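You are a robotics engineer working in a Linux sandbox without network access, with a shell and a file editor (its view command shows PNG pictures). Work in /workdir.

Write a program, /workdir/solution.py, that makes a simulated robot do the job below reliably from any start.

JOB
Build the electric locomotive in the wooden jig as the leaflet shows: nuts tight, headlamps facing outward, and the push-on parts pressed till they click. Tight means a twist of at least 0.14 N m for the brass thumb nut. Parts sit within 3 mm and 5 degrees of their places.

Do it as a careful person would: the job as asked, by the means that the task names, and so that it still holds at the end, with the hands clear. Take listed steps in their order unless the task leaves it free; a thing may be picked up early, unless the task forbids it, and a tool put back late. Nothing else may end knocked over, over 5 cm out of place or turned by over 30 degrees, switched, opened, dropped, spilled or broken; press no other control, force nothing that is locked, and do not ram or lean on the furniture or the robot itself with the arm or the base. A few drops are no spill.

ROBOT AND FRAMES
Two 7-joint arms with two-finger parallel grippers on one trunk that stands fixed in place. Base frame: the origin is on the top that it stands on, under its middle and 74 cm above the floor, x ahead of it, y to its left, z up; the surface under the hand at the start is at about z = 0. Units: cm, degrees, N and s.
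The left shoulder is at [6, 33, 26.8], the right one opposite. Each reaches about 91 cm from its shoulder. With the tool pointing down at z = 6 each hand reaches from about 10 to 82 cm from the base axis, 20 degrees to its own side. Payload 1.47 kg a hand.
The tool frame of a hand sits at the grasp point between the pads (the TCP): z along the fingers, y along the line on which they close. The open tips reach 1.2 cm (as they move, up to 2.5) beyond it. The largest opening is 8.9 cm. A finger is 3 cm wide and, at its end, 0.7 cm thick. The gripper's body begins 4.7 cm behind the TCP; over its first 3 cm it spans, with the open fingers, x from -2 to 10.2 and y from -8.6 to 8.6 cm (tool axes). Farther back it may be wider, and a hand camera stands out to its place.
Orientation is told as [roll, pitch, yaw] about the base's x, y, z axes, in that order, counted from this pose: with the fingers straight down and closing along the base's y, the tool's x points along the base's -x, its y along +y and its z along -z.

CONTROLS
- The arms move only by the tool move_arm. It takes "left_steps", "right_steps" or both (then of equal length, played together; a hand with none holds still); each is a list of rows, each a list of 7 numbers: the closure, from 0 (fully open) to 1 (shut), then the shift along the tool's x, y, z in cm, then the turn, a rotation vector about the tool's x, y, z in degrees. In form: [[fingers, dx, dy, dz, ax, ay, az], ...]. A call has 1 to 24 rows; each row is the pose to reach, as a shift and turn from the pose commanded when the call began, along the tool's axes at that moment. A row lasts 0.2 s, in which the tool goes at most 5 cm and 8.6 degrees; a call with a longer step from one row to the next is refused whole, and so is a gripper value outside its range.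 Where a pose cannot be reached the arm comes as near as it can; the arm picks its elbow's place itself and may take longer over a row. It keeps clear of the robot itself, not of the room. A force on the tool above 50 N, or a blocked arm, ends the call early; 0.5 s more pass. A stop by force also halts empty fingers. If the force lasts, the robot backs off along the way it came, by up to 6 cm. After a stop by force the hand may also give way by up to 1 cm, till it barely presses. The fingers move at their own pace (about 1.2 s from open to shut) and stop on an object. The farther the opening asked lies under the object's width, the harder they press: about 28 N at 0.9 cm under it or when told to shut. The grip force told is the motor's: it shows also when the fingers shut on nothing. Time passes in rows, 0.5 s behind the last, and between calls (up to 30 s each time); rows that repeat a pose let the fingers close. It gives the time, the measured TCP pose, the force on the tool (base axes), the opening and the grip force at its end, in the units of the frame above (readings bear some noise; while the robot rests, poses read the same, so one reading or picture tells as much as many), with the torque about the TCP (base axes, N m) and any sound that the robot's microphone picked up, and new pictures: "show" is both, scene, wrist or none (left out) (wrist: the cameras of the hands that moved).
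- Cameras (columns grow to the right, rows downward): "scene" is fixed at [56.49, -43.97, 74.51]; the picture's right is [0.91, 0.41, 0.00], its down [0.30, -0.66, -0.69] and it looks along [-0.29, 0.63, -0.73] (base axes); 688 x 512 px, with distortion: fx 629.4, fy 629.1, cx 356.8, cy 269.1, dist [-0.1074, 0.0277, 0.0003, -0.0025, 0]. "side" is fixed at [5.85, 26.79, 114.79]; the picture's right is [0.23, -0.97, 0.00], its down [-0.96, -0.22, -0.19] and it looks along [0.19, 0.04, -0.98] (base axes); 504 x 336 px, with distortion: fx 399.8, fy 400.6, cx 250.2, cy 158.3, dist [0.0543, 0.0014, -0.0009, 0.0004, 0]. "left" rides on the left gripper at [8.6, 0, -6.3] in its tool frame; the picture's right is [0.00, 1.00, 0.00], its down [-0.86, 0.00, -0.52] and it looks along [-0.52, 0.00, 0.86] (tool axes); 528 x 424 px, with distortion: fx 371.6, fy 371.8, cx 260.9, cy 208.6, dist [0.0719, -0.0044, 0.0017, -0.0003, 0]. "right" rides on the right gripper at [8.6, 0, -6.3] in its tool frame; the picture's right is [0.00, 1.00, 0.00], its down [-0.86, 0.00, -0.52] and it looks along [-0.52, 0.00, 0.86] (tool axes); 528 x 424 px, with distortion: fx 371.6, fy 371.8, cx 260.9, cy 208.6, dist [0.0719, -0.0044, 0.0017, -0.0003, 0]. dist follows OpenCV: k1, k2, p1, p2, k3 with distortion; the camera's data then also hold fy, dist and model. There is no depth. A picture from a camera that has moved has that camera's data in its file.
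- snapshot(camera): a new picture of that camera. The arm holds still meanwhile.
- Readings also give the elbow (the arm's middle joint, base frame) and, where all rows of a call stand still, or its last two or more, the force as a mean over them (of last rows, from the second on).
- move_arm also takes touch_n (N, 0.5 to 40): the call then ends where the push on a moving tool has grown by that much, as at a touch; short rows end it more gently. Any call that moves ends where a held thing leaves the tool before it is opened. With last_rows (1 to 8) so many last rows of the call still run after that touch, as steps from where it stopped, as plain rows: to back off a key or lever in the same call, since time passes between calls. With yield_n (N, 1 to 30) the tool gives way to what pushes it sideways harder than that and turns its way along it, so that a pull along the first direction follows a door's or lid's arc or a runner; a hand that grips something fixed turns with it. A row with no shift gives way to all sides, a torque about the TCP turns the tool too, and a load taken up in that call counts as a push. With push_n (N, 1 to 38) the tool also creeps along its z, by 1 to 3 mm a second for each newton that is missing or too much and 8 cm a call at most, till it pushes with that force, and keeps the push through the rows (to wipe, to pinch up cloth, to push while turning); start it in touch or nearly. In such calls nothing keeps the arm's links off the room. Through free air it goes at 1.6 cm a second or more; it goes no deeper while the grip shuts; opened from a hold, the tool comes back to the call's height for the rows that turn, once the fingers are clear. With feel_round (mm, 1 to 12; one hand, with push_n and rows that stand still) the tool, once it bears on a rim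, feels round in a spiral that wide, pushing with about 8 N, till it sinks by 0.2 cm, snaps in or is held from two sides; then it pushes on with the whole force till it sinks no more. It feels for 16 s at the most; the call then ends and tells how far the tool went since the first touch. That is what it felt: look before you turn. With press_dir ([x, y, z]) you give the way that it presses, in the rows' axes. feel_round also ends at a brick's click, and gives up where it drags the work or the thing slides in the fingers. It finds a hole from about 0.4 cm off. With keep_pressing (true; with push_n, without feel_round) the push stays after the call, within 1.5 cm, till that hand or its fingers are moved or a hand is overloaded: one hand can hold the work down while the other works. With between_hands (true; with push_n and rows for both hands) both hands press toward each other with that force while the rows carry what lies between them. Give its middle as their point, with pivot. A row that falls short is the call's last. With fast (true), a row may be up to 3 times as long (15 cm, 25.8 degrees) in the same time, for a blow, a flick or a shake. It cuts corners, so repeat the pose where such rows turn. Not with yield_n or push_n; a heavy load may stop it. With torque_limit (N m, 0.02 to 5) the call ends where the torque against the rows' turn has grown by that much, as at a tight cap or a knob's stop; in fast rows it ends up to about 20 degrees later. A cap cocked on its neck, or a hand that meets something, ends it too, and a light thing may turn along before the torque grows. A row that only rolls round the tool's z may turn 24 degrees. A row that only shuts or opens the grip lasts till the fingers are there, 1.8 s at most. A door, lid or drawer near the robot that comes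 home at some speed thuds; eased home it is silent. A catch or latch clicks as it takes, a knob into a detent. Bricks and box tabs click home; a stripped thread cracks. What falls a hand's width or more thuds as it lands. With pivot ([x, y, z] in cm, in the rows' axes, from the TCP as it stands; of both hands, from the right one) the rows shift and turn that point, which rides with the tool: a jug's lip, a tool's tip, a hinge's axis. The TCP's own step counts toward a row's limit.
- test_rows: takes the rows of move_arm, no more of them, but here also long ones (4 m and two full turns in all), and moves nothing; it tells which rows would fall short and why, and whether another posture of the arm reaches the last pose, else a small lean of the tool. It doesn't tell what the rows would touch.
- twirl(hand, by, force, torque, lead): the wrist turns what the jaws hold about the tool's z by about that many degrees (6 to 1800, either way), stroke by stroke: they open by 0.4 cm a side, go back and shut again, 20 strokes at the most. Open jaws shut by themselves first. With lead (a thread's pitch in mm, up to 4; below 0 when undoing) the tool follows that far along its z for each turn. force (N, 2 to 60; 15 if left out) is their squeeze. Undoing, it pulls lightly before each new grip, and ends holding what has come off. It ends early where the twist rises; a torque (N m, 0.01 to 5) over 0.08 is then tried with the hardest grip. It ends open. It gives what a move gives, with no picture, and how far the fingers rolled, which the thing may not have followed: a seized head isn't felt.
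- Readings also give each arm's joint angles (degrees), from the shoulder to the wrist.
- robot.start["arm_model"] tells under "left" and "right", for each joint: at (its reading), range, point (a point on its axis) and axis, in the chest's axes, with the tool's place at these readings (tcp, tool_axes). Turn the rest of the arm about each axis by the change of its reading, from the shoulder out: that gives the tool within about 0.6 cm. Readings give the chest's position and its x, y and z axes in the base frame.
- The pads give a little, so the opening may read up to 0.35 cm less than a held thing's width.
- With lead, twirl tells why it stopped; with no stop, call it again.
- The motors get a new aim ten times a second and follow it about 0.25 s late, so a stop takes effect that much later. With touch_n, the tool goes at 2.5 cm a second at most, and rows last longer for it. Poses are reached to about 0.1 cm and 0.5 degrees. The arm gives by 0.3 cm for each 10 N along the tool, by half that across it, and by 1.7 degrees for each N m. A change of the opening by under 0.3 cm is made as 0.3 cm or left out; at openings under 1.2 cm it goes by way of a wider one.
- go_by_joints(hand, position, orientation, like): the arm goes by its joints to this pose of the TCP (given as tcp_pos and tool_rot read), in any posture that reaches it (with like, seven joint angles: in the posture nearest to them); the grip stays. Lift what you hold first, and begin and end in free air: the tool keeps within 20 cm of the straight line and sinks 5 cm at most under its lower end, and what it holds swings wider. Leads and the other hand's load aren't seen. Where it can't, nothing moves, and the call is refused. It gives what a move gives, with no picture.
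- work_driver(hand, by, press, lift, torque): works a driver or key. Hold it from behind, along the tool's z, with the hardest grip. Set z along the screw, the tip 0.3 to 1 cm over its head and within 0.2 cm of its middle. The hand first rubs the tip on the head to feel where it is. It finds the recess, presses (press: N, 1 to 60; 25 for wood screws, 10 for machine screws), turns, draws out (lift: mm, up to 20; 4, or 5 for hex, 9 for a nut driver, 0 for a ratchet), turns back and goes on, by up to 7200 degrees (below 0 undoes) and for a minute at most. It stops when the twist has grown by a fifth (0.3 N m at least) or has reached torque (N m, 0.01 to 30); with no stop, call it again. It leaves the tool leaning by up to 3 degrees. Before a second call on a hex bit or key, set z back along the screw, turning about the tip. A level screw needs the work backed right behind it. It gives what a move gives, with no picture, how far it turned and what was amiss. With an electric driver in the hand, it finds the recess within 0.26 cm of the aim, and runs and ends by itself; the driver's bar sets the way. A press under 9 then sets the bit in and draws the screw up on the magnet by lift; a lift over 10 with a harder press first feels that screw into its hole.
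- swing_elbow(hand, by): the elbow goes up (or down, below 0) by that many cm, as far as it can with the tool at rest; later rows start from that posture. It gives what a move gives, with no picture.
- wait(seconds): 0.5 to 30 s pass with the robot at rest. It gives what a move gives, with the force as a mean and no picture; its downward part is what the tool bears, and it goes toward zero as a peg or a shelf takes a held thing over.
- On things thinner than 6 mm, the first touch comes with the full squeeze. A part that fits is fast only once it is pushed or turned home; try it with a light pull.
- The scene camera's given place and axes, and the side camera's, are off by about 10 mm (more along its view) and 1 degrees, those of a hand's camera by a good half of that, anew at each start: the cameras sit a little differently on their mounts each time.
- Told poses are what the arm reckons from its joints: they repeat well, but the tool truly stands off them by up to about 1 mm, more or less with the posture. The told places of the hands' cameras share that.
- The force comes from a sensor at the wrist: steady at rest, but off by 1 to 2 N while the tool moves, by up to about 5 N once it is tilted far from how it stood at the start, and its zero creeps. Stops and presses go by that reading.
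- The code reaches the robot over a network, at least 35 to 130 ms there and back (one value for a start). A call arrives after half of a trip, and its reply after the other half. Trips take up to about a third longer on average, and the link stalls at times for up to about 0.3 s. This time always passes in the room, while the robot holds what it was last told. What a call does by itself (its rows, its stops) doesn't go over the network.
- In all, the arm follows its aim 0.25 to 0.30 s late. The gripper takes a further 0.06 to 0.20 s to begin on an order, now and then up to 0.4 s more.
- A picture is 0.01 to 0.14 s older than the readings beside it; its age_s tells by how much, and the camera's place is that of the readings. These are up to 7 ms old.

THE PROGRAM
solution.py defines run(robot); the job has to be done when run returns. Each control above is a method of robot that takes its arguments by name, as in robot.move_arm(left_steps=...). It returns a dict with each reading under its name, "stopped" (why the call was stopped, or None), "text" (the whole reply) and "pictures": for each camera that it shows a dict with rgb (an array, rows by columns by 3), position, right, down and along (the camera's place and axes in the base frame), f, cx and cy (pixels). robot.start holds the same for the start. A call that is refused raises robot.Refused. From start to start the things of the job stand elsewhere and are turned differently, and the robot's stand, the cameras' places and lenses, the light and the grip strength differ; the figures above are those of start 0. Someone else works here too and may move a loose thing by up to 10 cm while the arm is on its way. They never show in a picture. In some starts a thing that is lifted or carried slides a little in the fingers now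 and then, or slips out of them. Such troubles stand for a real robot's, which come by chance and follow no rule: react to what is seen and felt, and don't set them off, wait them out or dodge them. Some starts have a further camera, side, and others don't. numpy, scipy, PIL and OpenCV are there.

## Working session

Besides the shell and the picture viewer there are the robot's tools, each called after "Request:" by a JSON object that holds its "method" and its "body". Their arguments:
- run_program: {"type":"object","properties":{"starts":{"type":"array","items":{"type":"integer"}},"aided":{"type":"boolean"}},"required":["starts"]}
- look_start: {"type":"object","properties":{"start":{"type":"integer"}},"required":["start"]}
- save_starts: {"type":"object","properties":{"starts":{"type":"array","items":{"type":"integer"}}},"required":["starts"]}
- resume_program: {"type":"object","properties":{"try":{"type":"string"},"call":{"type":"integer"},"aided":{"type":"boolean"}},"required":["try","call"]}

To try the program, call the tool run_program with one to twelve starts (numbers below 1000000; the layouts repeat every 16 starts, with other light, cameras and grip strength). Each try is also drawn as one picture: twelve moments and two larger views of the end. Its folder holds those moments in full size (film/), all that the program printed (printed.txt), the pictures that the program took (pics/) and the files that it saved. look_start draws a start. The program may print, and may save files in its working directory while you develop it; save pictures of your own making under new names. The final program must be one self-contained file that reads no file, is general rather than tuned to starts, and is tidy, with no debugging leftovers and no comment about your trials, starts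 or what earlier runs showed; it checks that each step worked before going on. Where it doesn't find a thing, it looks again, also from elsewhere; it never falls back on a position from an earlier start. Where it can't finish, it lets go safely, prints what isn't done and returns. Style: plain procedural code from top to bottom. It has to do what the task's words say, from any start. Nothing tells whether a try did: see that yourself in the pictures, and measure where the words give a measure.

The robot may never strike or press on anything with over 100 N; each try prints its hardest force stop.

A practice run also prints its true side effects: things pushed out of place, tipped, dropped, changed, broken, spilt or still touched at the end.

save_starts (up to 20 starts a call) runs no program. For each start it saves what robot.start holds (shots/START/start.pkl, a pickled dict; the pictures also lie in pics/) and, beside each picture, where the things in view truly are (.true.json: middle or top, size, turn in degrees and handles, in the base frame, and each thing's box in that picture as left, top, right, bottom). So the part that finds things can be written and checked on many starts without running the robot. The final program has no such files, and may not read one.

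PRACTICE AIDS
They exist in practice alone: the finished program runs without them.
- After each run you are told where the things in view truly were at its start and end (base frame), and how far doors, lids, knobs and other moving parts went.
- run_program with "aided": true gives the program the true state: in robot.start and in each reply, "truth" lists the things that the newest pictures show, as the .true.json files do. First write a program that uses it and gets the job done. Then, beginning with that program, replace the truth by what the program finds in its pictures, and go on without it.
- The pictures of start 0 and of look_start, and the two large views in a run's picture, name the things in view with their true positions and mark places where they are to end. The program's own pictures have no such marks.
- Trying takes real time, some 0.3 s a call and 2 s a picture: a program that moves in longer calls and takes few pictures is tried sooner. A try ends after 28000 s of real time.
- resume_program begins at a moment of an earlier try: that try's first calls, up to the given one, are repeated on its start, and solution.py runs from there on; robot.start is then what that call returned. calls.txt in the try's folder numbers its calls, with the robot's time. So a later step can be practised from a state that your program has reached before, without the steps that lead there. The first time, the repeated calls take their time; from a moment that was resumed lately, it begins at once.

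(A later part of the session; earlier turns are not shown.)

```bash
cd /workdir; cat src/k_plan.py src/l_handle.py
```

```text
# ---------------------------------------------------------------- choosing hand, grip and way

# The pairs of faces by which each part can be held: the axis across them, the two ends of the part along that
# axis, and the span of the faces sideways and upward.
FACES = dict(
    chassis=[("y", -1.2, 1.2, -2.5, 2.5, 0, 1.6), ("x", 1.4, 8.4, -1.2, 1.2, 1.6, 2.8)],
    wheelset=[("y", -1.9, 1.9, -0.9, 0.9, 0.55, 2.35), ("x", -1.45, 1.45, 1.5, 1.5, 1.3, 1.6),
              ("x", -1.45, 1.45, -1.5, -1.5, 1.3, 1.6)],
    motor=[("y", -0.85, 0.85, -1.7, 1.7, 0.3, 1.7), ("x", -1.99, 1.99, -0.8, 0.8, 0.1, 1.9)],
    footplate=[("y", -2.9, 2.9, -3, 3, 0.5, 1.4)],
    disc=[("y", -1.7, 1.7, 0, 0, 0, 1.4)],
    nut=[("y", -1.1, 1.1, 0, 0, 0.22, 1.1)],
    board=[("x", -1.3, 1.3, -2, 2, 0, 1.0), ("y", -2.05, 2.05, -1.3, 1.3, 0, 1.0)],
    speaker=[("y", -1.1, 1.1, 0, 0, 0.9, 1.4)],
    cab=[("y", -2.8, 2.8, -2.5, 2.5, 2, 5.2), ("x", -2.95, 2.95, -2.5, 2.5, 2, 5.2)],
    bonnet=[("y", -2.2, 2.2, -2.5, 2.5, 0.5, 2.45), ("x", -3.1, 3.1, -2, 2, 0.5, 3.0)],
    coupling=[("y", -0.6, 0.6, -0.6, 0.6, 0, 1.5), ("x", -0.6, 1.8, 0, 0, 0, 1.0), ("y", -0.19, 0.19, 1.0, 1.8, 0, 1.0)],
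    roof=[("y", -1.4, 1.4, -2, 2, 1.45, 2.1), ("x", -2.0, 2.0, -1.2, 1.2, 1.45, 2.1), ("x", -3.3, 3.3, -2, 2, 0.6, 1.25)],
    pantograph=[("y", -1.2, 1.2, 0.5, 1.9, 0, 0.8), ("y", -1.2, 1.2, -1.9, -0.5, 0, 0.8),
                ("x", -2.23, 2.23, -0.9, 0.9, 1.5, 1.6)],
    lamp=[("y", -0.6, 0.6, -0.5, 0.5, 0, 1.5), ("x", -0.8, 0.7, -0.25, 0.25, 1.15, 1.65), ("z", 0, 2.0, -0.5, 0.5, 0, 0)])
# The grips that leave room in the seat: the number of the pair of faces, the offset and the height of the fingertips.
FITTING = dict(chassis=[(0, 0, 0.35)], wheelset=[(0, 0, 0.7)], motor=[(0, 0, 1.05)], footplate=[(0, 0, 0.35)],
               disc=[(0, 0, 0.55)], nut=[(0, 0, 0.3)], board=[(0, 0, 0.3)], speaker=[(0, 0, 0.5)],
               cab=[(0, 0, 3.0), (1, 0, 3.0)], bonnet=[(0, 0, 1.0)], coupling=[(0, 1.0, 0.35)],
               roof=[(0, 0, 1.5)], pantograph=[(0, 2.05, 0.2)], lamp=[(0, 0, 0.25)])
GRIP = np.dtype([("tool", float, (4, 4)), ("width", float), ("penalty", float), ("group", int), ("fitting", bool)])
LEANS = (0, 10, 20, 30, 40, 50, 60, 75, 90, 105, 120, 130, 140, 150, 165, 180)
# How the hand may lean: along the faces and, for a part at the limit of reach, a little across them.
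APPROACHES = ([(lean, 0) for lean in LEANS] + [(-lean, 0) for lean in LEANS[1:-1]]
              + [(lean, askew) for lean in (-20, -10, 0, 10, 20) for askew in (-9, 9)])


def tip_places(faces, corners, lean):
    """Places of the fingertips on a pair of faces, with penalties."""
    back = np.array([np.sin(np.radians(lean)), np.cos(np.radians(lean))])
    aside = back[::-1] * [1, -1]
    low, high = np.array(faces[3::2]), np.array(faces[4::2])
    centre, margin = (low + high) / 2, 1.4 * np.abs(aside) + 0.1
    tucked_in = np.clip(centre - 0.7 * back, np.where(back > 0.01, corners.min(0) + margin, -np.inf),
                        np.where(back < -0.01, corners.max(0) - margin, np.inf))
    steps = lattice(np.arange(-2.4, 2.5, 0.3), np.arange(-1.2, 1.5, 0.3), [0])[:, :2]
    tips = np.vstack([tucked_in, centre + steps @ [aside, back]])
    points = low + (high - low) * lattice(*[np.linspace(0.05, 0.95, 8)] * 2, [0])[:, :2] - tips[:, None]
    covered = (np.abs(points @ aside) < 1.3) & (points @ back > 0)
    whole = np.prod(np.maximum(high - low, 0.6))
    area = covered.mean(1) * whole
    off_centre = norm((points * covered[..., None]).sum(1) / (covered.sum(1)[:, None] + 1e-9) + tips - centre, axis=1)
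    penalty = 3 * np.clip(1 - area / min(whole, 0.8), 0, 1) + off_centre + 0.4 * np.abs((tips - centre) @ aside)
    return [(tips[k], penalty[k]) for k in np.flatnonzero(area > min(0.3, 0.4 * whole))]


@cache
def grips_of(kind):
    """Poses of the tool in a part's axes, in groups of like direction."""
    model, found, group = MODELS[kind], [], 0
    for number, faces in enumerate(FACES[kind]):
        axis, near, far = faces[:3]
        width, reach = far - near, pose((0, 0, -tip_depth(far - near)))
        plane = pose((near + far) / 2 * (np.array(list("xyz")) == axis), dict(x=(0, 0, 90), y=(0, 0, 0), z=(90, 0, 0))[axis])
        corners = apply(inv(plane), np.vstack(model["corners"]))[:, ::2]
        for lean, askew in APPROACHES:
            places = [(tip, 1 + 0.7 * number + cost + abs(askew)) for tip, cost in tip_places(faces, corners, lean)]
            places += [(tip, 0) for k, *tip in FITTING[kind] if k == number and lean == askew == 0]
            for flip in (0, 180):
                turned = pose(turn=(0, lean, 0)) @ tool((0, 0, 0), flip) @ reach
                tools = np.array([plane @ flat(x, 0, z) @ turned for (x, z), _ in places])
                clear = depths(model, carried(tools, body_points(width)[::3]).reshape(-1, 3)).reshape(len(tools), -1).min(1) > 0.5
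                edge = carried(inv(tools), model["edge"][thinned(np.arange(len(model["edge"])), 600)])
                between = (np.abs(edge[..., 0]) < 1.7) & (edge[..., 2] < tip_depth(width))
                clear &= ~(between & (np.abs(np.abs(edge[..., 1]) - width / 2 - 1.2) < 1.1)).any(1)
                tools = tools @ inv(turned) @ pose(turn=(askew, 0, 0)) @ turned
                found += [(T, width, cost, group, cost == 0) for T, (_, cost), ok in zip(tools, places, clear) if ok]
                group += 1
    return np.array(found, GRIP)


def finger_room(poses, width, maps):
    """The room that the fingers have, opened a little or well beyond a width."""
    return np.array([hand_room(poses, finger_points(min(width + spare, WIDEST)), maps, -1) for spare in (0.6, 1.4)])


def ground_clearance(poses, width):
    """How much lower a hand could be before its fingers or its body came too near the table."""
    x, y, z, height = np.moveaxis(poses[..., 2, :], -1, 0)
    tips = z * tip_depth(width) - 1.4 * np.abs(x) - (width / 2 + 1.4) * np.abs(y)
    return height + np.minimum(tips - 0.06, np.minimum(10.8 * x - 6.2 * z, -5.5 * x - 8.1 * z) - 0.5)


def off_the_table(places, grips):
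    """For each place of a part and each grip: whether the hand leans no more than it can and stays off the table."""
    poses = places[:, None] @ grips["tool"]
    x, y, z = np.moveaxis(poses[..., 2, :3], -1, 0)
    return (z < -0.45) & (x > -0.68) & (np.abs(y) < 0.2) & (ground_clearance(poses, grips["width"]) > 0)


def hand_costs(places, grips, maps, seats=False):
    """For each place of a part and each grip: how cramped the hand is (infinite where it has no room)."""
    poses = places[:, None] @ grips["tool"]
    cost = np.where(off_the_table(places, grips) & (grips["fitting"] | (not seats)), 0.0, np.inf)
    for width in set(grips["width"]):
        chosen = np.isfinite(cost) & (grips["width"] == width)
        body = hand_room(poses[chosen], body_points(min(width + 1.0, WIDEST)), maps, 0.5)
        fingers = np.ones((2, len(body))) if seats else finger_room(poses[chosen], width, maps)
        cramped = 0.6 * np.clip(2 - body, 0, 2) + 2 * np.clip(0.75 - fingers, 0, 1).sum(0) + np.abs(poses[chosen, 2, 0])
        cost[chosen] = np.where((body > 0.3) & (fingers[0] > 0), cramped + 8 * (fingers[0] < 0.2), np.inf)
    return cost


def grip_costs(places, grips, maps, seats=False):
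    """For each place of a part, hand and grip: how awkward it is to hold the part there and to lift it."""
    poses, cost = places[:, None] @ grips["tool"], hand_costs(places, grips, maps, seats)
    costs = np.stack([cost, cost], 1)
    for k, hand in enumerate(HANDS):
        parked, angles = inverse(other(hand), parking(other(hand)))[0], np.zeros((*cost.shape, 7))
        costs[:, k][norm(poses[..., :3, 3] - 25 * poses[..., :3, 2] - shoulder(hand), axis=-1) > 72] = np.inf
        for height in (7.5, 0):
            chosen = np.isfinite(costs[:, k])
            if chosen.any():
                angles[chosen], strain = inverse(hand, raised(poses[chosen], height), None if height else angles[chosen], 7.5)
                clear = arm_room(hand, angles[chosen], maps, parked)
                costs[:, k][chosen] += np.where(clear > 0.3, 0.5 * strain + 0.3 * np.clip(3 - clear, 0, 3), np.inf)
    return costs.reshape(len(places), 2 * len(grips))


def worth_trying(grips, starts, maps, rests=()):
    """The fitting grips and the best of each group for taking a part to some rests, or from one rest to another."""
    costs = [hand_costs(starts, grips, maps)]
    if rests:
        there = np.where(off_the_table(np.array(rests), grips), 0, np.inf)
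        costs = [costs[0] + cost for cost in there] + [there[k] + there[:k] for k in range(len(rests))]
    costs, keep = np.vstack(costs) + grips["penalty"], grips["fitting"].copy()
    for group in set(grips["group"][np.isfinite(costs).any(0)]):
        own = np.where(grips["group"] == group, costs, np.inf)
        keep[own.argmin(1)[np.isfinite(own).any(1)]] = True
    return grips[keep]


def free_places(thing, rests, maps):
    """Poses on the table with room round them, well off the jig: near the part, between the arms and before each."""
    floor, kind = np.insert(GRID, 2, 0, -1), thing["kind"]
    by_the_jig = (np.abs(apply(inv(state["things"][0]["pose"]), floor)[..., :2]) < (15, 7)).all(-1)
    taken = (maps[0][..., 0] > 0) | ~work_area() | (GRID[..., 0] < 4) | (fixed_room(floor) < 2) | by_the_jig
    distance = cv2.distanceTransform(np.uint8(~taken), cv2.DIST_L2, 5) * CELL - min(norm(extent(kind)[:2]) / 2, 6)
    awkward = 5 * np.clip(5 - distance, 0, None) + 50 * np.clip(1.5 - distance, 0, None)
    awkward += 8 * np.clip(np.abs(from_the_shoulders() - 44) - 17, 0, None)
    spots = []
    for anchor in (middle(kind, thing["pose"])[:2], (40, 0), (20, 0), (40, 30), (40, -30), (25, 60), (25, -60)):
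        spot = GRID.reshape(-1, 2)[(norm(GRID - anchor, axis=-1) + awkward).argmin()]
        if all(norm(spot - other_spot) > 6 for other_spot in spots):
            spots.append(spot)
    places = np.vstack([placements(spots, range(0, 360, 45), rest) for rest in rests])
    return places[hand_room(places, thinned(MODELS[kind]["skin"], 300), maps, -1) >= 1]


def ways_to_take(thing):
    """The poses in which to think of a part. A round one can be taken all round, or across where it leans."""
    kind, T = thing["kind"], thing["pose"]
    if kind not in ROUND:
        return T[None]
    return likenesses(kind, T @ flat(0, 0, 0, np.degrees(np.arctan2(-T[2, 1], -T[2, 0]))))[:12]


def set_down_as_it_is(kind, T):
    return resting(kind, gap(np.eye(4), T)[3:])


def setback_costs(thing, grips):
    """For each hand and grip: a penalty for the times that it went wrong with a part in this place."""
    costs = np.zeros((2, len(grips)))
    for move in state["setbacks"]:
        if move["thing"]["kind"] == thing["kind"] and norm(move["start"][:3, 3] - thing["pose"][:3, 3]) < 2:
            costs[HANDS.index(move["hand"]), grips["group"] == move["group"]] += 3
    return costs.ravel()


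def plan(thing, seats, direct=True):
    """The first move on the easiest way of a part to one of its seats, with stops on the table where needed or asked."""
    kind, maps, starts = thing["kind"], obstacles(thing), ways_to_take(thing)
    goals = np.vstack([likenesses(kind, seat) for seat in seats])
    seated = len(goals)
    grips = grips_of(kind)[grips_of(kind)["fitting"]]
    taking = grip_costs(starts, grips, maps) + setback_costs(thing, grips)
    leaving = grip_costs(goals, grips, maps, seats=True)
    if (taking.min(0) + leaving.min(0)).min() > 7 or not direct:
        lying = set_down_as_it_is(kind, starts[0])
        rests = [resting(kind, UPRIGHT[0])] + [lying] * int(lying[2, 2] < 0.9)
        rests += [resting(kind, turn) for turn in any_way_up(kind)[1:] if lying[2, 2] < -0.5 < pose(turn=turn)[2, 2]]
        grips = worth_trying(grips_of(kind), starts, maps, rests)
        penalty = np.tile(grips["penalty"], 2)
        taking = grip_costs(starts, grips, maps) + penalty + setback_costs(thing, grips)
        leaving = grip_costs(goals, grips, maps, seats=True)
        stops = free_places(thing, rests, maps if direct else obstacles())
        at_stops = grip_costs(stops, grips, maps)
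        at_stops += 0.02 * norm(stops[:, :2, 3] - starts[0, :2, 3], axis=1)[:, None]
        onward = np.full(len(stops), np.inf)
        for _ in range(4):
            onward = 5 + (at_stops + penalty + np.minimum(leaving.min(0), (at_stops + onward[:, None]).min(0, initial=np.inf))).min(1)
        leaving = np.vstack([leaving + (0 if direct else np.inf), at_stops + onward[:, None]])
        goals = np.vstack([goals, stops])
    total = taking.min(0) + leaving.min(0)
    best = total.argmin()
    grip, goal = grips[best % len(grips)], leaving[:, best].argmin()
    return dict(thing=thing, cost=total[best], hand=HANDS[best // len(grips)], grip=grip["tool"], width=grip["width"],
                group=grip["group"], start=starts[taking[:, best].argmin()], goal=goals[goal], seated=goal < seated)


LEANING_HANDS = np.array([tool((0, 0, 0), 0, tilt) for tilt in range(-40, 61, 10)])


def releases(kind, grip):
    """The poses over the origin in which a held part can be let go, and what its lean and its fall cost in each."""
    poses, model = LEANING_HANDS @ inv(grip["tool"]), MODELS[kind]
    lowest = carried(poses, np.vstack(model["corners"]))[..., 2].min(1)
    fall = np.clip(lowest - ground_clearance(LEANING_HANDS, grip["width"]) + 0.1, 0, None)
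    poses[:, :3, 3] -= np.c_[carried(poses, model["centre"][None])[:, 0, :2], lowest - fall]
    lean = np.degrees(np.arccos(attitude(kind, poses)[:, 2].clip(-1, 1)))
    return poses, np.where(fall < 1.2, 4 * fall + 0.1 * lean + 0.3 * np.clip(lean - 90, 0, None), np.inf)


def pinch_at(points, x, tip, up):
    """Where pads with their tips at a place would meet some points: middle, width and penalty. None if they would not hold."""
    def within(points, margin):
        return (np.abs(points[:, 0] - x) < 1.5 - margin) & (points[:, 2] < tip - margin)
    held = within(points, 0)
    if not within(points, 0.3).any() or points[held, 2].min() < tip - 6:
        return None
    near, far = points[held, 1].min(), points[held, 1].max()
    passed = points[np.any([within(points - height * up, -0.15) for height in range(4)], 0), 1]
    a, b = (thinned(points[within(points, 0.25) & (np.abs(points[:, 1] - side) < 0.06), ::2], 30) for side in (near, far))
    if len(a) * len(b) == 0 or not 0.5 < far - near < WIDEST - 1 or np.ptp(passed) > far - near + 0.25:
        return None
    apart = norm(a[:, None] - b, axis=-1).min() / (far - near)
    shallow = sum(max(0, 0.6 - np.minimum(tip - side[:, 1], 1.5 - np.abs(side[:, 0] - x)).max()) for side in (a, b))
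    lever = norm(a.mean(0) + b.mean(0)) / 2
    return ((near + far) / 2, far - near, 10 * apart + 6 * shallow + 0.6 * lever) if apart < 0.35 else None


def pinches(kind, T):
    """Grips with a level closing line for a part that lies in any way."""
    model, found = MODELS[kind], []
    points = apply(T, np.vstack([thinned(model["skin"], 500), thinned(model["edge"], 700)]))
    square = np.degrees(np.arctan2(T[1, :3], T[0, :3])) + 90
    yaws = np.r_[square, square[2] + 90, square[0] + np.arange(15, 180, 30)]
    for group, (yaw, tilt, _) in enumerate(lattice(np.r_[yaws, yaws + 180], (-40, -20, 0, 20, 40, 58), [0])):
        frame = tool(apply(T, model["centre"]), yaw, tilt)
        local = apply(inv(frame), points)
        offsets = np.linspace(local[:, 0].min() - 0.3, local[:, 0].max() + 0.3, 9)
        for x, tip, _ in lattice(offsets, np.linspace(local[:, 2].min() + 0.5, local[:, 2].max() + 0.2, 7), [0]):
            if pinch := pinch_at(local, x, tip, frame[2, :3]):
                y, width, penalty = pinch
                found.append((inv(T) @ frame @ pose((x, y, tip - tip_depth(width))), round(width * 4) / 4, penalty, group, False))
    return np.array(found, GRIP)


def plan_pinch(thing):
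    """The best way to pinch a part that lies awkwardly, so that it can be let go more upright on the table."""
    kind, maps, starts = thing["kind"], obstacles(thing), thing["pose"][None]
    grips = pinches(kind, thing["pose"])
    grips = grips[off_the_table(starts, grips)[0]]
    if len(grips) == 0:
        return dict(thing=thing, cost=np.inf)
    grips["penalty"] += [releases(kind, grip)[1].min() for grip in grips]
    grips = worth_trying(grips, starts, maps)
    costs = np.r_[grip_costs(starts, grips, maps)[0] + np.tile(grips["penalty"], 2) + setback_costs(thing, grips), np.inf]
    if costs.min() == np.inf:
        return dict(thing=thing, cost=np.inf)
    grip = grips[costs.argmin() % len(grips)]
    return dict(thing=thing, cost=costs.min(), hand=HANDS[costs.argmin() // len(grips)], grip=grip["tool"],
                width=grip["width"], group=grip["group"], start=thing["pose"], goal=None)


def places_to_let_go(held):
    """Free places on the table for a held part, the easiest first."""
    thing, maps = dict(held["thing"], pose=held_pose()), obstacles()
    grips = np.array([(inv(held["grip"]), held["width"], 0, 0, False)], GRIP)
    poses, costs = releases(thing["kind"], grips[0])
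    found = []
    for k in np.argsort(costs)[:4]:
        places = free_places(thing, [poses[k]], maps)
        awkward = grip_costs(places, grips, maps)[:, HANDS.index(held["hand"])]
        found += zip(costs[k] + awkward + 0.05 * norm(places[:, :2, 3] - thing["pose"][:2, 3], axis=1), places)
    return [place for cost, place in sorted(found, key=lambda pair: pair[0]) if cost < np.inf]


def cost_of_taking(thing, *gone, planned=()):
    """The cost of the easiest grip on a loose part, with some things gone or more solids in their planned places."""
    maps, starts = obstacles(thing, *gone, planned=planned), ways_to_take(thing)
    grips = worth_trying(grips_of(thing["kind"]), starts, maps)
    return (grip_costs(starts, grips, maps) + np.tile(grips["penalty"], 2)).min()


# ---------------------------------------------------------------- taking a part and putting it down

# Where a part that has slid in the fingers is looked for: shifts along the tool's x and z, and a turn between the pads.
SLIDES = ((0, 0, 0), (0, 0.35, 0), (0, 0.8, 0), (-0.35, 0, 0), (0, 0.1, 8), (0, 0.1, -8), (0, 0.3, 17), (0, 0.3, -17))
UNSEEN = 0.6  # the match that a held part is given while too little of it shows


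def creep(hand, goal, step=0.3, touch=3.0):
    """Moves slowly, no farther than to a touch. Returns whether it got there."""
    glide(hand, goal, step, touch_n=touch)
    return norm(hand_pose(hand)[:3, 3] - goal[:3, 3]) < 0.3


def rise(hand, height):
    if "force" in str(glide(hand, raised(hand_pose(hand), height), step=1.0)["stopped"]):
        raise Trouble(f"the {hand} hand is caught")


def nearest_likeness(kind, T, wanted):
    """The pose in which a part looks as it does in T and that is turned most like another."""
    if kind in ROUND:
        turn = (inv(T) @ wanted)[:2, :2]
        return T @ flat(0, 0, 0, np.degrees(np.arctan2(turn[1, 0] - turn[0, 1], turn.trace())))
    return max(likenesses(kind, T), key=lambda P: (P[:3, :3] * wanted[:3, :3]).sum())


def offset(kind, A, B):
    """How far apart two poses of a part are, in cm and in degrees."""
    return norm(middle(kind, A) - middle(kind, B)), norm(gap(A, nearest_likeness(kind, B, A))[3:])


def relocate(thing, view):
    """Fits a loose part anew near its last place. Returns whether it is there."""
    kind, T = thing["kind"], thing["pose"]
    cover([view], surroundings(thing))
    here = middle(kind, T) * [1, 1, 0]
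    rests = [pose(-here) @ T]
    if kind == "lamp" and abs(T[2, 1]) > 0.9:
        rests.append(resting(kind, (-90 * np.sign(T[2, 1]), 0, 0)))
    places = here + lattice(*[(0, -0.7, 0.7)] * 2, [0])
    poses = [T] + [P for rest in rests for P, _ in likely_poses(kind, rest, places, [view])]
    best = max((judged(kind, P, [view]) for P in poses), key=lambda guess: guess["merit"])
    if best["merit"] > 0.22:
        thing["pose"] = nearest_likeness(kind, best["pose"], T)
    return best["merit"] > 0.22


def viewpoints(hand, thing, grasp):
    """Poses near a grasp from which the camera has a part in full view, the best first."""
    point, near = middle(thing["kind"], thing["pose"]), 16 + 0.5 * extent(thing["kind"]).max()
    tilt = np.degrees(np.arcsin(grasp[2, 0]))
    aimed = [looking_at(hand, point, near + farther, yaw_of(grasp) + turn, max(tilt, least))
             for least in (-5, -15, -25, -45) for turn in (0, 40, -40) for farther in (0, 5, 11)]
    return aimed + [raised(grasp, height) @ flat(0, 0, -back) for back, height in ((5, 3), (2, 4), (0, 7.5), (0, 4))]


def roomy_opening(grasp, width, *but):
    """How far the fingers can open round a part without meeting its neighbours."""
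    maps = obstacles(*but)
    openings = np.minimum(width + np.array([0.5, 0.8, 1.1, 1.4]), WIDEST)
    rooms = [min(hand_room(grasp[None], finger_points(opening), maps, -1)[0], 0.5) for opening in openings]
    return openings[len(rooms) - 1 - np.argmax(rooms[::-1])]


def holds(hand, width):
    return state["closure"][hand] == 1 and abs(opening_of(hand) - width) < 0.3


def fit_in_hand(view, kind, grip, spread, slides=SLIDES[:1]):
    """Fits a part between the fingers to a picture. Returns its pose in the tool's axes and how well that matches."""
    pads, found = pose((0, 0, tip_depth(view["opening"]) - 0.5)), []
    shown, possible = (len(visible_edges(view, MODELS[kind], view["tool"] @ grip, blockers))
                       for blockers in (solids_of(assembly()), ()))
    if shown <= max(20, 0.7 * possible):
        return grip, UNSEEN
    for x, z, turn in slides:
        slid = bool(x or z or turn)
        guess = view["tool"] @ pads @ pose((x, 0, z), (0, turn, 0)) @ inv(pads) @ grip
        change, match = refine([(kind, guess)], [view], spread, (12, 9) * slid + (7, 4, 2.5, 1.5, 1.2),
                               solids_of(assembly()), 500, view["tool"])
        found.append((nearest_likeness(kind, inv(view["tool"]) @ change @ guess, grip), match - 0.08 * slid))
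    return max(found, key=lambda fit: fit[1])


def check_grip():
    """Looks at the held part. Returns the picture and whether the part still sits in the fingers as it was taken."""
    held = state["held"]
    kind, view, spread = held["thing"]["kind"], look(held["hand"]), (0.2, 0.1, 0.003, 0.2, 2, 1)
    if not holds(held["hand"], held["width"]):
        raise Trouble(f"the {kind} is no longer in the fingers")
    grip, match = fit_in_hand(view, kind, held["grip"], spread)
    if match < 0.75 * held["match"] or offset(kind, grip, held["grip"])[0] > 0.12:
        grip, match = fit_in_hand(view, kind, held["grip"], spread, SLIDES)
    held["grip"] = grip
    covered = silhouette(view, [(kind, view["tool"] @ held["grip"])]) | finger_mask(view)
    view["screened"] = cv2.dilate(covered, np.ones((13, 13), np.uint8))
    shift, turn = offset(kind, held["taken"], held["grip"])
    return view, shift < 0.2 and turn < 3 and match > 0.45 * held["match"]


def squared(grip, width):
    """A part's pose in the tool's axes once the pads have set its faces flat against them."""
    across = grip[:3, np.abs(grip[1, :3]).argmax()]
    pads = pose((0, 0, tip_depth(width) - 0.5))
    return pads @ pose(turn=np.degrees(np.cross(across * np.sign(across[1]), (0, 1, 0)))) @ inv(pads) @ grip


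def take(hand, thing, width):
    """Shuts the fingers on the part between them, checks that they have it and sees how it sits."""
    set_fingers(hand, 0)
    view, kind = look(hand), thing["kind"]
    grip, match = fit_in_hand(view, kind, squared(inv(view["tool"]) @ thing["pose"], width), (0.1, 0.1, 0.003, 0.1, 0.1, 2))
    if not holds(hand, width) or match < 0.22:
        raise Trouble(f"the fingers did not get the {kind} as they should")
    state["held"] = dict(hand=hand, thing=thing, width=width, grip=grip, taken=grip, match=match)


def pinch(hand, thing, width):
    """Shuts the fingers on a part that may turn a little as they meet it."""
    set_fingers(hand, 0)
    if not 0.5 * width < opening_of(hand) < width + 0.6:
        raise Trouble(f"the fingers did not get the {thing['kind']}")
    state["held"] = dict(hand=hand, thing=thing, width=opening_of(hand), grip=inv(hand_pose(hand)) @ thing["pose"])


def pick_up(move):
    """Takes a part as planned. Returns False if a blocked way or a close look calls for a new plan."""
    hand, thing = move["hand"], move["thing"]
    kind, thing["pose"] = thing["kind"], move["start"]
    park(other(hand))
    if not travel_to_any(hand, viewpoints(hand, thing, thing["pose"] @ move["grip"])):
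        state["setbacks"] += [move, move]
        return False
    set_fingers(hand, np.clip(move["width"] + 1.4, 5.0, WIDEST))
    if not thing.get("perched") and not relocate(thing, look(hand)):
        raise Trouble(f"the {kind} is not where it was")
    if norm(gap(move["start"], thing["pose"]) * [1, 1, 1, 0.08, 0.08, 0.08]) > 1.0:
        return False
    grasp = thing["pose"] @ move["grip"]
    set_fingers(hand, roomy_opening(grasp, move["width"], thing))
    travel(hand, raised(grasp, 4.0))
    if move["goal"] is not None and not find_way(hand, raised(move["goal"] @ move["grip"], 7.5), obstacles(thing)):
        state["setbacks"] += [move, move]
        return False
    if not creep(hand, grasp):
        raise Trouble(f"the fingers met something on their way to the {kind}")
    (pinch if move["goal"] is None else take)(hand, thing, move["width"])
    rise(hand, 2.0)
    return True


def let_go(place, spare, height):
    held, state["held"] = state["held"], None
    held["thing"]["pose"] = place
    set_fingers(held["hand"], min(opening_of(held["hand"]) + spare, WIDEST))
    rise(held["hand"], height)


def lower_to_table(place, goal):
    held = state["held"]
    creep(held["hand"], raised(goal, -1.0), 0.2, 2.0)
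    if held_pose()[2, 3] > place[2, 3] + 1.5:
        raise Trouble(f"something is in the way of the {held['thing']['kind']} on the table")
    let_go(place, roomy_opening(goal, held["width"]) - held["width"], 4.0)


def put_down(place):
    """Stands the held part on the table as planned."""
    held = state["held"]
    travel(held["hand"], raised(place @ inv(held["grip"]), 2.5))
    check_grip()
    goal = place @ inv(held["grip"])
    if goal[2, 2] > -0.4 or norm(gap(hand_pose(held["hand"]), goal)[3:]) > 12:
        goal = pose(place[:3, 3] - held_pose()[:3, 3]) @ hand_pose(held["hand"])
    lower_to_table(place, goal)
    if held["thing"].get("astray"):
        look_closely(held["thing"])


def put_aside():
    """Lets the held part go at a free place on the table, as upright as the grip allows, and sees how it lies."""
    held = state["held"]
    for place in places_to_let_go(held)[:8]:
        goal = place @ inv(held["grip"])
        if travel_to_any(held["hand"], [raised(goal, 3.0)]):
            lower_to_table(place, goal)
            return look_closely(held["thing"])
    raise Trouble(f"there is no free place for the {held['thing']['kind']}")
```

```bash
cd /workdir; cat src/m_seat.py src/n_job.py src/z_log.py; cat x_drop.py
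```

```text
# ---------------------------------------------------------------- fitting a part

# The leaflet's steps. Each part has what it sits on, its distance from the middle (a pair has one each way), its
# height over the underside of the chassis, and how far it has to be lifted to come clear of its seat.
STEPS = dict(chassis=("jig", 0, 0, 1.2), wheelset=("chassis", 3.6, -0.35, 3.15), motor=("chassis", 0, 1.2, 1.6),
             footplate=("chassis", 0, 1.5, 2.7), disc=("chassis", 6.4, 3.1, 2.4), nut=("chassis", 6.4, 4.5, 1.0),
             board=("footplate", 0, 3.1, 0.65), speaker=("board", 0, 4.1, 0.7), cab=("footplate", 0, 3.1, 2.4),
             bonnet=("footplate", 6.07, 3.1, 5.2), coupling=("footplate", 10.75, 1.98, 0.95),
             roof=("cab", 0, 7.7, 0.6), pantograph=("roof", 0, 9.8, 0.6), lamp=("bonnet", 8.07, 6.3, 0.7))
# How far over its seat the hand leaves a part that it cannot take all the way down.
LEFT_HIGH = dict(motor=0.55, nut=0.5)
# The parts that click, each with the opening and the height at which the fingertips can press on it.
PUSH_ON = dict(board=(1.0, 1.0), speaker=(0, 1.4), roof=(1.0, 2.1), pantograph=(0, 2.66), lamp=(0, 2.0))
TIGHT = 0.2


def assembly():
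    return [thing for thing in state["things"] if "seat" in thing]


def seats_of(kind):
    """A part's seats in the jig's axes."""
    _, x, z, _ = STEPS[kind]
    return [flat(0, 0, 2.6, yaw) @ flat(x, 0, z) for yaw in ((0, 180) if x else (0,))]


def open_seats(kind):
    taken = [thing["seat"][:3, 3] for thing in assembly() if thing["kind"] == kind]
    return [seat for seat in seats_of(kind) if all(norm(seat[:3, 3] - place) > 1 for place in taken)]


def host_of(kind, seat):
    """The fitted part that a seat is on; until there is one, the jig."""
    hosts = [thing for thing in assembly() if thing["kind"] == STEPS[kind][0]]
    return min(hosts or assembly()[:1], key=lambda host: norm(host["seat"][:3, 3] - seat[:3, 3]))


def seat_pose(kind, seat):
    host = host_of(kind, seat)
    return host["pose"] @ inv(host["seat"]) @ seat


def sight_assembly(views, host):
    """Fits all that is built so far to pictures, then one part of it by itself. Returns whether it was found."""
    built = assembly()
    change, match = refine(solids_of(built), views, (0.4, 0.4, 0.003, 0.003, 0.003, 0.7), (14, 9, 6, 4, 2.5, 1.5, 1.2),
                           (), 600, host["pose"])
    if match < 0.2:
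        return False
    for thing in built:
        thing["pose"] = change @ thing["pose"]
    rest = solids_of(thing for thing in built if thing is not host)
    change, _ = refine(solids_of([host]), views, (0.03, 0.03, 0.003, 0.003, 0.003, 0.2), (2.5, 1.5, 1.2), rest, 900, host["pose"])
    host["pose"] = change @ host["pose"]
    return True


def line_up(seat, views):
    """Looks at the held part and at its seat. Returns the pose of the tool at which the part would be home."""
    kind = state["held"]["thing"]["kind"]
    view, steady = check_grip()
    if not steady:
        raise Trouble(f"the {kind} has slid in the fingers")
    views.append(view)
    if not sight_assembly(views, host_of(kind, seat)):
        raise Trouble("the locomotive does not look as it should")
    return nearest_likeness(kind, seat_pose(kind, seat), held_pose()) @ inv(state["held"]["grip"])


def bring_over(hand, seat, goal):
    """Carries the held part to just over its seat, with a look from the side and one from there."""
    kind, views = state["held"]["thing"]["kind"], []
    lead, beside = STEPS[kind][3], 7.5 if extent(kind).max() > 10 else 3.0
    outward = pose(0.3 * goal[:3, 0] * (kind == "bonnet"))
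    if not travel_to_any(hand, [raised(goal @ inv(state["held"]["grip"]), lead + up) @ flat(0, side * beside)
                                for up in (5, 8, 2.2) for side in (1, -1, 0)]):
        raise Trouble(f"the {hand} arm has no way to the seat of the {kind}")
    above = outward @ raised(line_up(seat, views), lead + 0.6)
    go_straight(hand, at_height(above, hand_pose(hand)[2, 3]), 2.0)
    if not creep(hand, above, 0.5):
        raise Trouble(f"the {kind} met something over its seat")
    home = line_up(seat, views)
    creep(hand, outward @ raised(home, lead + 0.3))
    if kind == "bonnet" and creep(hand, outward @ raised(home, 0.8)):
        creep(hand, raised(home, 0.8), 0.1)
    return home


def bear_down(hand, force):
    """Pushes lightly, giving way sideways, until the hand sinks no more."""
    for _ in range(5):
        before = hand_pose(hand)[2, 3]
        stand_still(hand, 6, push_n=force, yield_n=1)
        if before - hand_pose(hand)[2, 3] < 0.08:
            return


def lower_into_seat(hand, home):
    """Lets the held part down; where it catches, it is felt into place."""
    kind = state["held"]["thing"]["kind"]
    low_enough = home[2, 3] + LEFT_HIGH.get(kind, 0) + (0.33 if kind in PUSH_ON else 0.3)
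    for width in (3, 5):
        creep(hand, raised(home, LEFT_HIGH.get(kind, 0) - 0.3), 0.15, 2.5)
        bear_down(hand, 4)
        if hand_pose(hand)[2, 3] > low_enough:
            stand_still(hand, 8, push_n=5 if kind in LEFT_HIGH else 8, feel_round=width)
            bear_down(hand, 4)
        if hand_pose(hand)[2, 3] <= low_enough:
            return
        stand_still(hand, 6, push_n=1, yield_n=1)
        rise(hand, 0.5)
        creep(hand, at_height(home, hand_pose(hand)[2, 3]), 0.15)
    raise Trouble(f"the {kind} does not go into its seat")


def press(hand, clicks, give):
    """Pushes harder and harder until a click is heard, or until the fingers slide."""
    top = hand_pose(hand)[2, 3]
    for force in (10, 14, 18, 22, 26, 30, 34):
        if state["clicks"] > clicks or hand_pose(hand)[2, 3] < top - 0.3:
            break
        stand_still(hand, 8, push_n=force, yield_n=give)
    stand_still(hand, 6, push_n=6, yield_n=1)


def press_from_above(hand, thing, home, clicks):
    """Presses a part home with the fingertips."""
    opening, top = PUSH_ON[thing["kind"]]
    set_fingers(hand, opening)
    goal = pose(thing["pose"][:3, 3] + (top + tip_depth(opening)) * UP - home[:3, 3]) @ home
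    creep(hand, at_height(goal, hand_pose(hand)[2, 3]), 0.5)
    creep(hand, raised(goal, 0.8), 0.5)
    creep(hand, raised(goal, -0.3), 0.15, 2.5)
    press(hand, clicks, 5)
    stand_still(hand, 6, push_n=1, yield_n=1)
    set_fingers(hand, opening + 0.6)
    rise(hand, 4.0)


def tighten(hand):
    """Screws the held nut down. Returns whether it came tight; the fingers end open."""
    for _ in range(6):
        if "torque" in str(command("twirl", hand=hand, by=1800, force=20, torque=TIGHT, lead=0.8)["stopped"]):
            return True
    return False


def sits_well(thing, views):
    """Whether pictures show a part in its seat."""
    rest = solids_of(known for known in assembly() if known is not thing)
    change, match = refine(solids_of([thing]), views, (0.1, 0.1, 0.1, 1, 1, 2), (7, 4, 2.5, 1.5, 1.2), rest, 900, thing["pose"])
    shift, turn = offset(thing["kind"], thing["pose"], change @ thing["pose"])
    return match > 0.3 and shift < 0.3 and turn < 4


def inspect(hand, thing):
    """Checks a part that was just fitted, from where the hand is and if need be from two more sides."""
    set_fingers(hand, 6.0)
    kind, start = thing["kind"], hand_pose(hand)
    for turn in (0, 30, -30):
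        goal = looking_at(hand, middle(kind, thing["pose"]), 20, yaw_of(start) + turn, 0)
        if turn == 0 or travel_to_any(hand, [goal]):
            view = look(hand)
            if sight_assembly([view], host_of(kind, thing["seat"])) and sits_well(thing, [view]):
                return True
    return False


def take_out(hand, thing, grasp, width):
    """Takes a part again that does not sit as it should."""
    del thing["seat"]
    set_fingers(hand, min(width + 1.0, WIDEST))
    travel(hand, raised(grasp, 5.0))
    creep(hand, grasp)
    take(hand, thing, width)
    raise Trouble(f"the {thing['kind']} does not sit as it should")


def fit_part(goal):
    """Puts the held part into its seat, makes it fast and checks it."""
    hand, thing, width = (state["held"][key] for key in ("hand", "thing", "width"))
    kind, clicks = thing["kind"], state["clicks"]
    seat = min(open_seats(kind), key=lambda seat: norm(seat_pose(kind, seat)[:3, 3] - goal[:3, 3]))
    home = bring_over(hand, seat, goal)
    lower_into_seat(hand, home)
    if kind in PUSH_ON:
        press(hand, clicks, 1)
    stand_still(hand, 6, push_n=2 if kind == "nut" else 1, yield_n=1)
    if kind == "nut" and not tighten(hand):
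        state["faults"].append("a nut did not come tight")
    grasp = hand_pose(hand)
    thing["seat"] = seat
    let_go(seat_pose(kind, seat), 0.6, 5.0)
    if kind in PUSH_ON and state["clicks"] == clicks:
        press_from_above(hand, thing, home, clicks)
    fast = kind == "nut" or state["clicks"] > clicks
    if not inspect(hand, thing) or kind in PUSH_ON and not fast:
        if not fast:
            take_out(hand, thing, grasp, width)
        state["faults"].append(f"a {kind} is fast but may not sit true")


# ---------------------------------------------------------------- the job

def begin(robot):
    state.update(robot=robot, reading=robot.start, arms=robot.start["arm_model"], chest=np.array(robot.start["chest position"]),
                 closure=dict.fromkeys(HANDS, 0.0), zoom=dict.fromkeys(HANDS, 1.0), wood={}, things=[], held=None, move=None,
                 clicks=0, setbacks=[], faults=[], walls=(60, 56), leaflet=flat(200, 0), dice=np.random.default_rng(0),
                 parking=dict(left=15, right=-45), clutter=np.zeros(GRID.shape[:2], np.float32))
    state["told mount"] = {hand: inv(hand_pose(hand)) @ told_pose(robot.start["pictures"][hand]) for hand in HANDS}
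    state["mount"] = dict(state["told mount"])


def plan_for(thing, direct=True):
    return plan(thing, [seat_pose(thing["kind"], seat) for seat in open_seats(thing["kind"])], direct)


def hemmed_in(thing):
    """Whether the growing locomotive would make a part near the jig much harder to take than it is now."""
    jig, kinds = state["things"][0]["pose"], list(STEPS)
    if thing.get("roomy") or (np.abs(apply(inv(jig), middle(thing["kind"], thing["pose"]))[:2]) > (19, 11)).any():
        return False
    built = [(kind, jig @ seat) for kind in kinds[:kinds.index(thing["kind"]) + 1] for seat in seats_of(kind)]
    later = cost_of_taking(thing, planned=built)
    thing["roomy"] = later < 5
    return not thing["roomy"] and cost_of_taking(thing) + 2 < later


def in_the_way_of(thing):
    """The neighbours that keep the hand from a part, the likeliest first."""
    def distance(known):
        return norm(middle(known["kind"], known["pose"]) - middle(thing["kind"], thing["pose"])) - extent(known["kind"]).max() / 2
    near = sorted((known for known in loose() if known is not thing and distance(known) < 9), key=distance)
    if cost_of_taking(thing, *near) > cost_of_taking(thing) - 2:
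        return []
    return sorted(near, key=lambda known: cost_of_taking(thing, known))


def note_arrivals(kind):
    """Counts a part as fitted that lies in its seat and needs no more than that."""
    for thing in loose(kind) if kind not in (*PUSH_ON, "nut") else []:
        for seat in open_seats(kind):
            shift, turn = offset(kind, seat_pose(kind, seat), thing["pose"])
            if shift < 0.22 and turn < 4:
                thing.update(seat=seat, pose=seat_pose(kind, seat))


def next_move(kind):
    """The next move for a step. Parts that are perched, in the way or soon hard to take are moved first."""
    perched = [thing for thing in loose() if thing.get("perched")]
    if perched:
        return plan_pinch(perched[0])
    asides = [thing for thing in loose() if thing["kind"] != kind and hemmed_in(thing)]
    moves = [plan_for(thing) for thing in loose(kind)]
    if all(move["cost"] == np.inf for move in moves):
        asides += [known for thing in loose(kind) for known in in_the_way_of(thing)]
        moves = [plan_pinch(thing) for thing in loose(kind)]
    best = min(moves, key=lambda move: move["cost"])
    return next((move for move in (plan_for(thing, direct=False) for thing in asides) if move["cost"] < np.inf), best)


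def advance(kind):
    if not loose(kind):
        raise Trouble(f"no {kind} is in sight")
    move = state["move"] = next_move(kind)
    if move["cost"] == np.inf:
        raise Trouble(f"the {move['thing']['kind']} cannot be reached")
    if pick_up(move):
        if move["goal"] is None:
            put_aside()
        else:
            (fit_part if move["seated"] else put_down)(move["goal"])
    state["move"] = None


def come_free():
    """Puts a held part on the table and lifts the hands clear."""
    held = state["held"]
    if held:
        stand_still(held["hand"], 3)
        if holds(held["hand"], held["width"]):
            rise(held["hand"], STEPS[held["thing"]["kind"]][3] + 1.0)
            return put_aside()
        held["thing"]["pose"], state["held"] = held_pose(), None
        forget(held["thing"])
    for hand in HANDS:
        if hand_pose(hand)[2, 3] < 20:
            set_fingers(hand, min(opening_of(hand) + 0.6 * (state["closure"][hand] == 1), WIDEST))
            rise(hand, 4.0)


def recover(kind):
    """Clears up after a mishap and looks again: at the part, round its last place, round the jig and all over."""
    move, was_held = state["move"], bool(state["held"])
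    come_free()
    state["move"] = None
    if move:
        thing, kind = move["thing"], move["thing"]["kind"]
        state["setbacks"] += [move] * ("hand" in move)
        if not was_held and any(thing is known for known in loose()):
            look_closely(thing)
        if kind in missing():
            search(thing["pose"][:3, 3])
    if kind in missing():
        search(state["things"][0]["pose"][:3, 3])
    if kind in missing():
        update_map(whole_tour(state["dice"].uniform(-6, 6)), work_area())


def do_step(kind):
    """Fits the parts of one step of the leaflet, recovering from a fair number of mishaps."""
    mishaps, upset = 0, False
    for _ in range(50):
        try:
            if upset:
                recover(kind)
            upset = False
            note_arrivals(kind)
            if not open_seats(kind):
                return
            advance(kind)
        except Trouble as trouble:
            mishaps, upset = mishaps + 1, True
            if mishaps > 12:
                raise
            print(f"Trying again, as {trouble}.")
    raise Trouble(f"the {kind} does not get to its seat")


def stand_down():
    """Lets go of anything that is still held, on the table or else just where it is, and parks both arms."""
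    try:
        come_free()
    except Trouble:
        held = state["held"]
        if held:
            creep(held["hand"], raised(hand_pose(held["hand"]), -hand_pose(held["hand"])[2, 3]), 0.5)
            let_go(held_pose(), 1.0, 5.0)
    for hand in HANDS:
        park(hand)


def run(robot):
    begin(robot)
    try:
        first_survey()
        if missing():
            update_map(whole_tour(6), work_area())
        for kind in STEPS:
            do_step(kind)
    except Trouble as trouble:
        print(f"Giving up, as {trouble}.")
    try:
        stand_down()
    except Trouble as trouble:
        state["faults"].append(f"the arms are not parked, as {trouble}")
    faults = [f"a {kind} is not fitted" for kind in STEPS if open_seats(kind)] + state["faults"]
    print("Not done: " + "; ".join(faults) + "." if faults else "The locomotive is built.")
import time as _time, pickle as _pickle, traceback as _tb, os as _os, glob as _glob, sys as _sys, resource as _res
np.set_printoptions(suppress=True, linewidth=220, precision=2)
def note(*a):
    with open('log.txt', 'a') as f: print(f"[{state.get('calls',0)} t={state['reading']['time_s']:.0f} cpu={_time.process_time():.0f}]", *a, file=f)
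def _init(self, *a):
    Exception.__init__(self, *a); note('TROUBLE', *a)
Trouble.__init__ = _init
_command = command
def _logged(name, kw, r):
    h = kw.get('hand') or ('left' if 'left_steps' in kw else 'right' if 'right_steps' in kw else None)
    extra = {k: v for k, v in r.items() if not k.startswith(('left', 'right', 'chest', 'time_s', 'truth', 'text', 'pictures', 'stopped in')) and v is not None}
    if h:
        rows = kw.get(h + '_steps')
        o = {k: v for k, v in kw.items() if k not in ('hand', 'like', 'position', 'orientation', h + '_steps')}
        note('  >', name, h[0], (len(rows), np.round(rows[-1], 2).tolist()) if rows else '', o or '', 'tcp', r[h + '_tcp_pos'], r[h + '_tool_rot'], 'F', r[h + '_ft_force'], 'M', r[h + '_ft_torque'], 'w', r[h + '_opening'], r[h + '_gripper_force'], 'q', np.round(r[h + '_joint angles']).astype(int).tolist(), list(extra.values()) or '')
    elif name == 'wait' and extra: note('  > wait', list(extra.values()))
    if 'truth' in r: state['truth'] = r['truth']
def command(name, **kw):
    state['calls'] = state.get('calls', 0) + 1
    before = state['reading']
    try: r = _command(name, **kw)
    except Trouble:
        if state['reading'] is not before: _logged(name, kw, state['reading'])
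        raise
    _logged(name, kw, r)
    return r
_look = look
def look(hand):
    v = _look(hand); v['number'] = state['views'] = state.get('views', -1) + 1; held = state['held']
    with open('views.pkl', 'ab') as f:
        _pickle.dump({**{k: x for k, x in v.items() if k in ('hand','tool','opening','focal','centre','dist','number')}, 'rgb': cv2.imencode('.png', v['rgb'])[1], 'call': state['calls'], 'mount': dict(state['mount']), 'zoom': dict(state['zoom']), 'told mount': state['told mount'], 'wood': dict(state['wood']), 'q': {h: reading(h, 'joint angles') for h in HANDS}, 'tcp': hand_pose(hand), 'held': held and (held['thing']['kind'], held['grip']),
                      'things': solids_of(on_the_table()), 'built': solids_of(assembly()), 'truth': state.get('truth'), 'leaflet': state.get('leaflet')}, f)
    note('  view', v['number'], hand, _sys._getframe(1).f_code.co_name, 'F', state['reading'][hand + '_ft_force'])
    return v
_refine = refine
def refine(solids, views, *a, **k):
    change, match = _refine(solids, views, *a, **k); who = _sys._getframe(1).f_code.co_name
    if who in ('sight_assembly', 'sits_well'):
        T = a[4]; note(who.upper() if who == 'sits_well' else who, solids[-1][0] if len(solids) == 1 else 'all', round(match, 2), gap(T, change @ T))
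    return change, match
_fit_in_hand = fit_in_hand
def fit_in_hand(view, kind, grip, *a):
    G, match = _fit_in_hand(view, kind, grip, *a); ref = state['held'].get('taken', grip) if state['held'] else grip
    note('grip' if state['held'] else 'took', kind, round(match, 2), middle(kind, G) - middle(kind, ref), gap(inv(ref), inv(G))[3:], 'w', view['opening'])
    return G, match
_relocate = relocate
def relocate(thing, view):
    T = thing['pose']; r = _relocate(thing, view)
    note('relocate', thing['kind'], r, round(judged(thing['kind'], thing['pose'], [view])['merit'], 2), gap(T, thing['pose']))
    return r
_pick_up = pick_up
def pick_up(move):
    G = move['start'] @ move['grip']
    note('PLAN', move['thing']['kind'], move['hand'], round(move['cost'], 1), move.get('seated', 'PINCH'), move['start'][:3, 3], '' if move['goal'] is None else move['goal'][:3, 3], 'w', move['width'], 'tilt', round(np.degrees(np.arcsin(G[2, 0]))), 'up', round(move['start'][2, 2], 2))
    return _pick_up(move)
_lower = lower_into_seat
def lower_into_seat(hand, home):
    note('home', home[:3, 3], round(yaw_of(home), 1))
    try: return _lower(hand, home)
    finally: note('LOWERED', state['held']['thing']['kind'], hand, gap(home, hand_pose(hand)) * [1, 1, -1, 1, 1, 1])
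_update_map = update_map
def update_map(views, where):
    before = list(state['things']); _update_map(views, where)
    note('MAP gone', [t['kind'] for t in before if not any(t is u for u in state['things'])], 'new', [(t['kind'], round(t['merit'], 2), t['pose'][:3, 3].round(1), t['pose'][2, :3].round(1)) for t in state['things'] if not any(t is u for u in before)], 'missing', missing(), 'clutter', int((state['clutter'][where] > 0).sum()))
_look_closely = look_closely
def look_closely(thing):
    r = _look_closely(thing)
    note('CLOSE', thing['kind'], r, round(thing['merit'], 2), 'perched', thing.get('perched'), thing['pose'][:3, 3].round(2), 'up', thing['pose'][2, :3].round(2), 'truth', [(t['name'][:14], t.get('centre'), t.get('tilt')) for t in state.get('truth') or [] if thing['kind'] in t['name']])
    return r
_search = search
def search(place):
    note('SEARCH', place.round(1), missing()); _search(place); note('SEARCHED missing', missing())
_first_survey = first_survey
def first_survey():
    _first_survey(); note('SURVEY missing', missing(), 'least', [(t['kind'], round(t['merit'], 2)) for t in state['things'][-3:]], 'walls', state['walls'], 'MB', _res.getrusage(0).ru_maxrss >> 10)
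def checkpoint(name):
    import gzip
    with gzip.open(f"ck_{state['calls']:04d}_{name}.pkl.gz", 'wb', 1) as f:
        _pickle.dump({k: v for k, v in state.items() if k not in ('robot', 'reading')}, f)
def restore(robot, path):
    import gzip
    state.update(_pickle.load(gzip.open(path)), robot=robot, reading=robot.start)
_advance = advance
def advance(kind):
    checkpoint(kind)
    return _advance(kind)
_recover = recover
def recover(kind):
    checkpoint('recover')
    return _recover(kind)
_run = run
def run(robot):
    try: _run(robot)
    except Exception: note('CRASH', _tb.format_exc()); print('CRASH', _tb.format_exc()[-300:])
    note('END', state['faults'], 'MB', _res.getrusage(0).ru_maxrss >> 10)
# practice only: let parts fall on purpose, to exercise the recovery
DROPS = {44.35: 'chassis:t nut:o coupling:b', 38.88: 'wheelset:b board:t lamp:o', 55.57: 'motor:o speaker:t roof:b',
         41.18: 'footplate:f disc:b pantograph:o', 43.49: 'wheelset:t nut:t bonnet:b lamp:f', 41.55: 'disc:t board:o cab:t coupling:t',
         37.73: 'motor:t speaker:b pantograph:t', 42.63: 'nut:b roof:t bonnet:f coupling:o'}
_begin = begin
def begin(robot):
    _begin(robot)
    state['drops'] = DROPS[min(DROPS, key=lambda x: abs(x - robot.start['right_tcp_pos'][0]))].split()
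def _drop(phases):
    held = state['held']
    for p in phases:
        key = f"{held['thing']['kind']}:{p}"
        if key in state['drops']:
            state['drops'].remove(key); hand = held['hand']; T = hand_pose(hand)
            note('DROP', key, held_pose()[:3, 3])
            if p == 't':
                glide(hand, raised(T, 3) @ pose(turn=(0, 45, 0)))
            state['closure'][hand] = float(np.clip(1 - (held['width'] + 1.2) / WIDEST, 0, 1))
            c = state['closure'][hand]; s = 0.25 if p == 'o' else 0.8
            command('move_arm', **{hand + '_steps': [[c, s * k, 0.5 * s * k, 0, 0, 0, 0] for k in range(1, 6)]})
            state['closure'][hand] = 1.0; stand_still(hand, 2)
            raise Trouble('the part was dropped for practice')
_jump = jump
def jump(hand, goal, angles):
    if state['held'] and state['move'] and state['move'].get('seated'): _drop('tf')
    _jump(hand, goal, angles)
_line_up = line_up
def line_up(seat, views):
    _drop('o' if views else 'b')
    return _line_up(seat, views)
```

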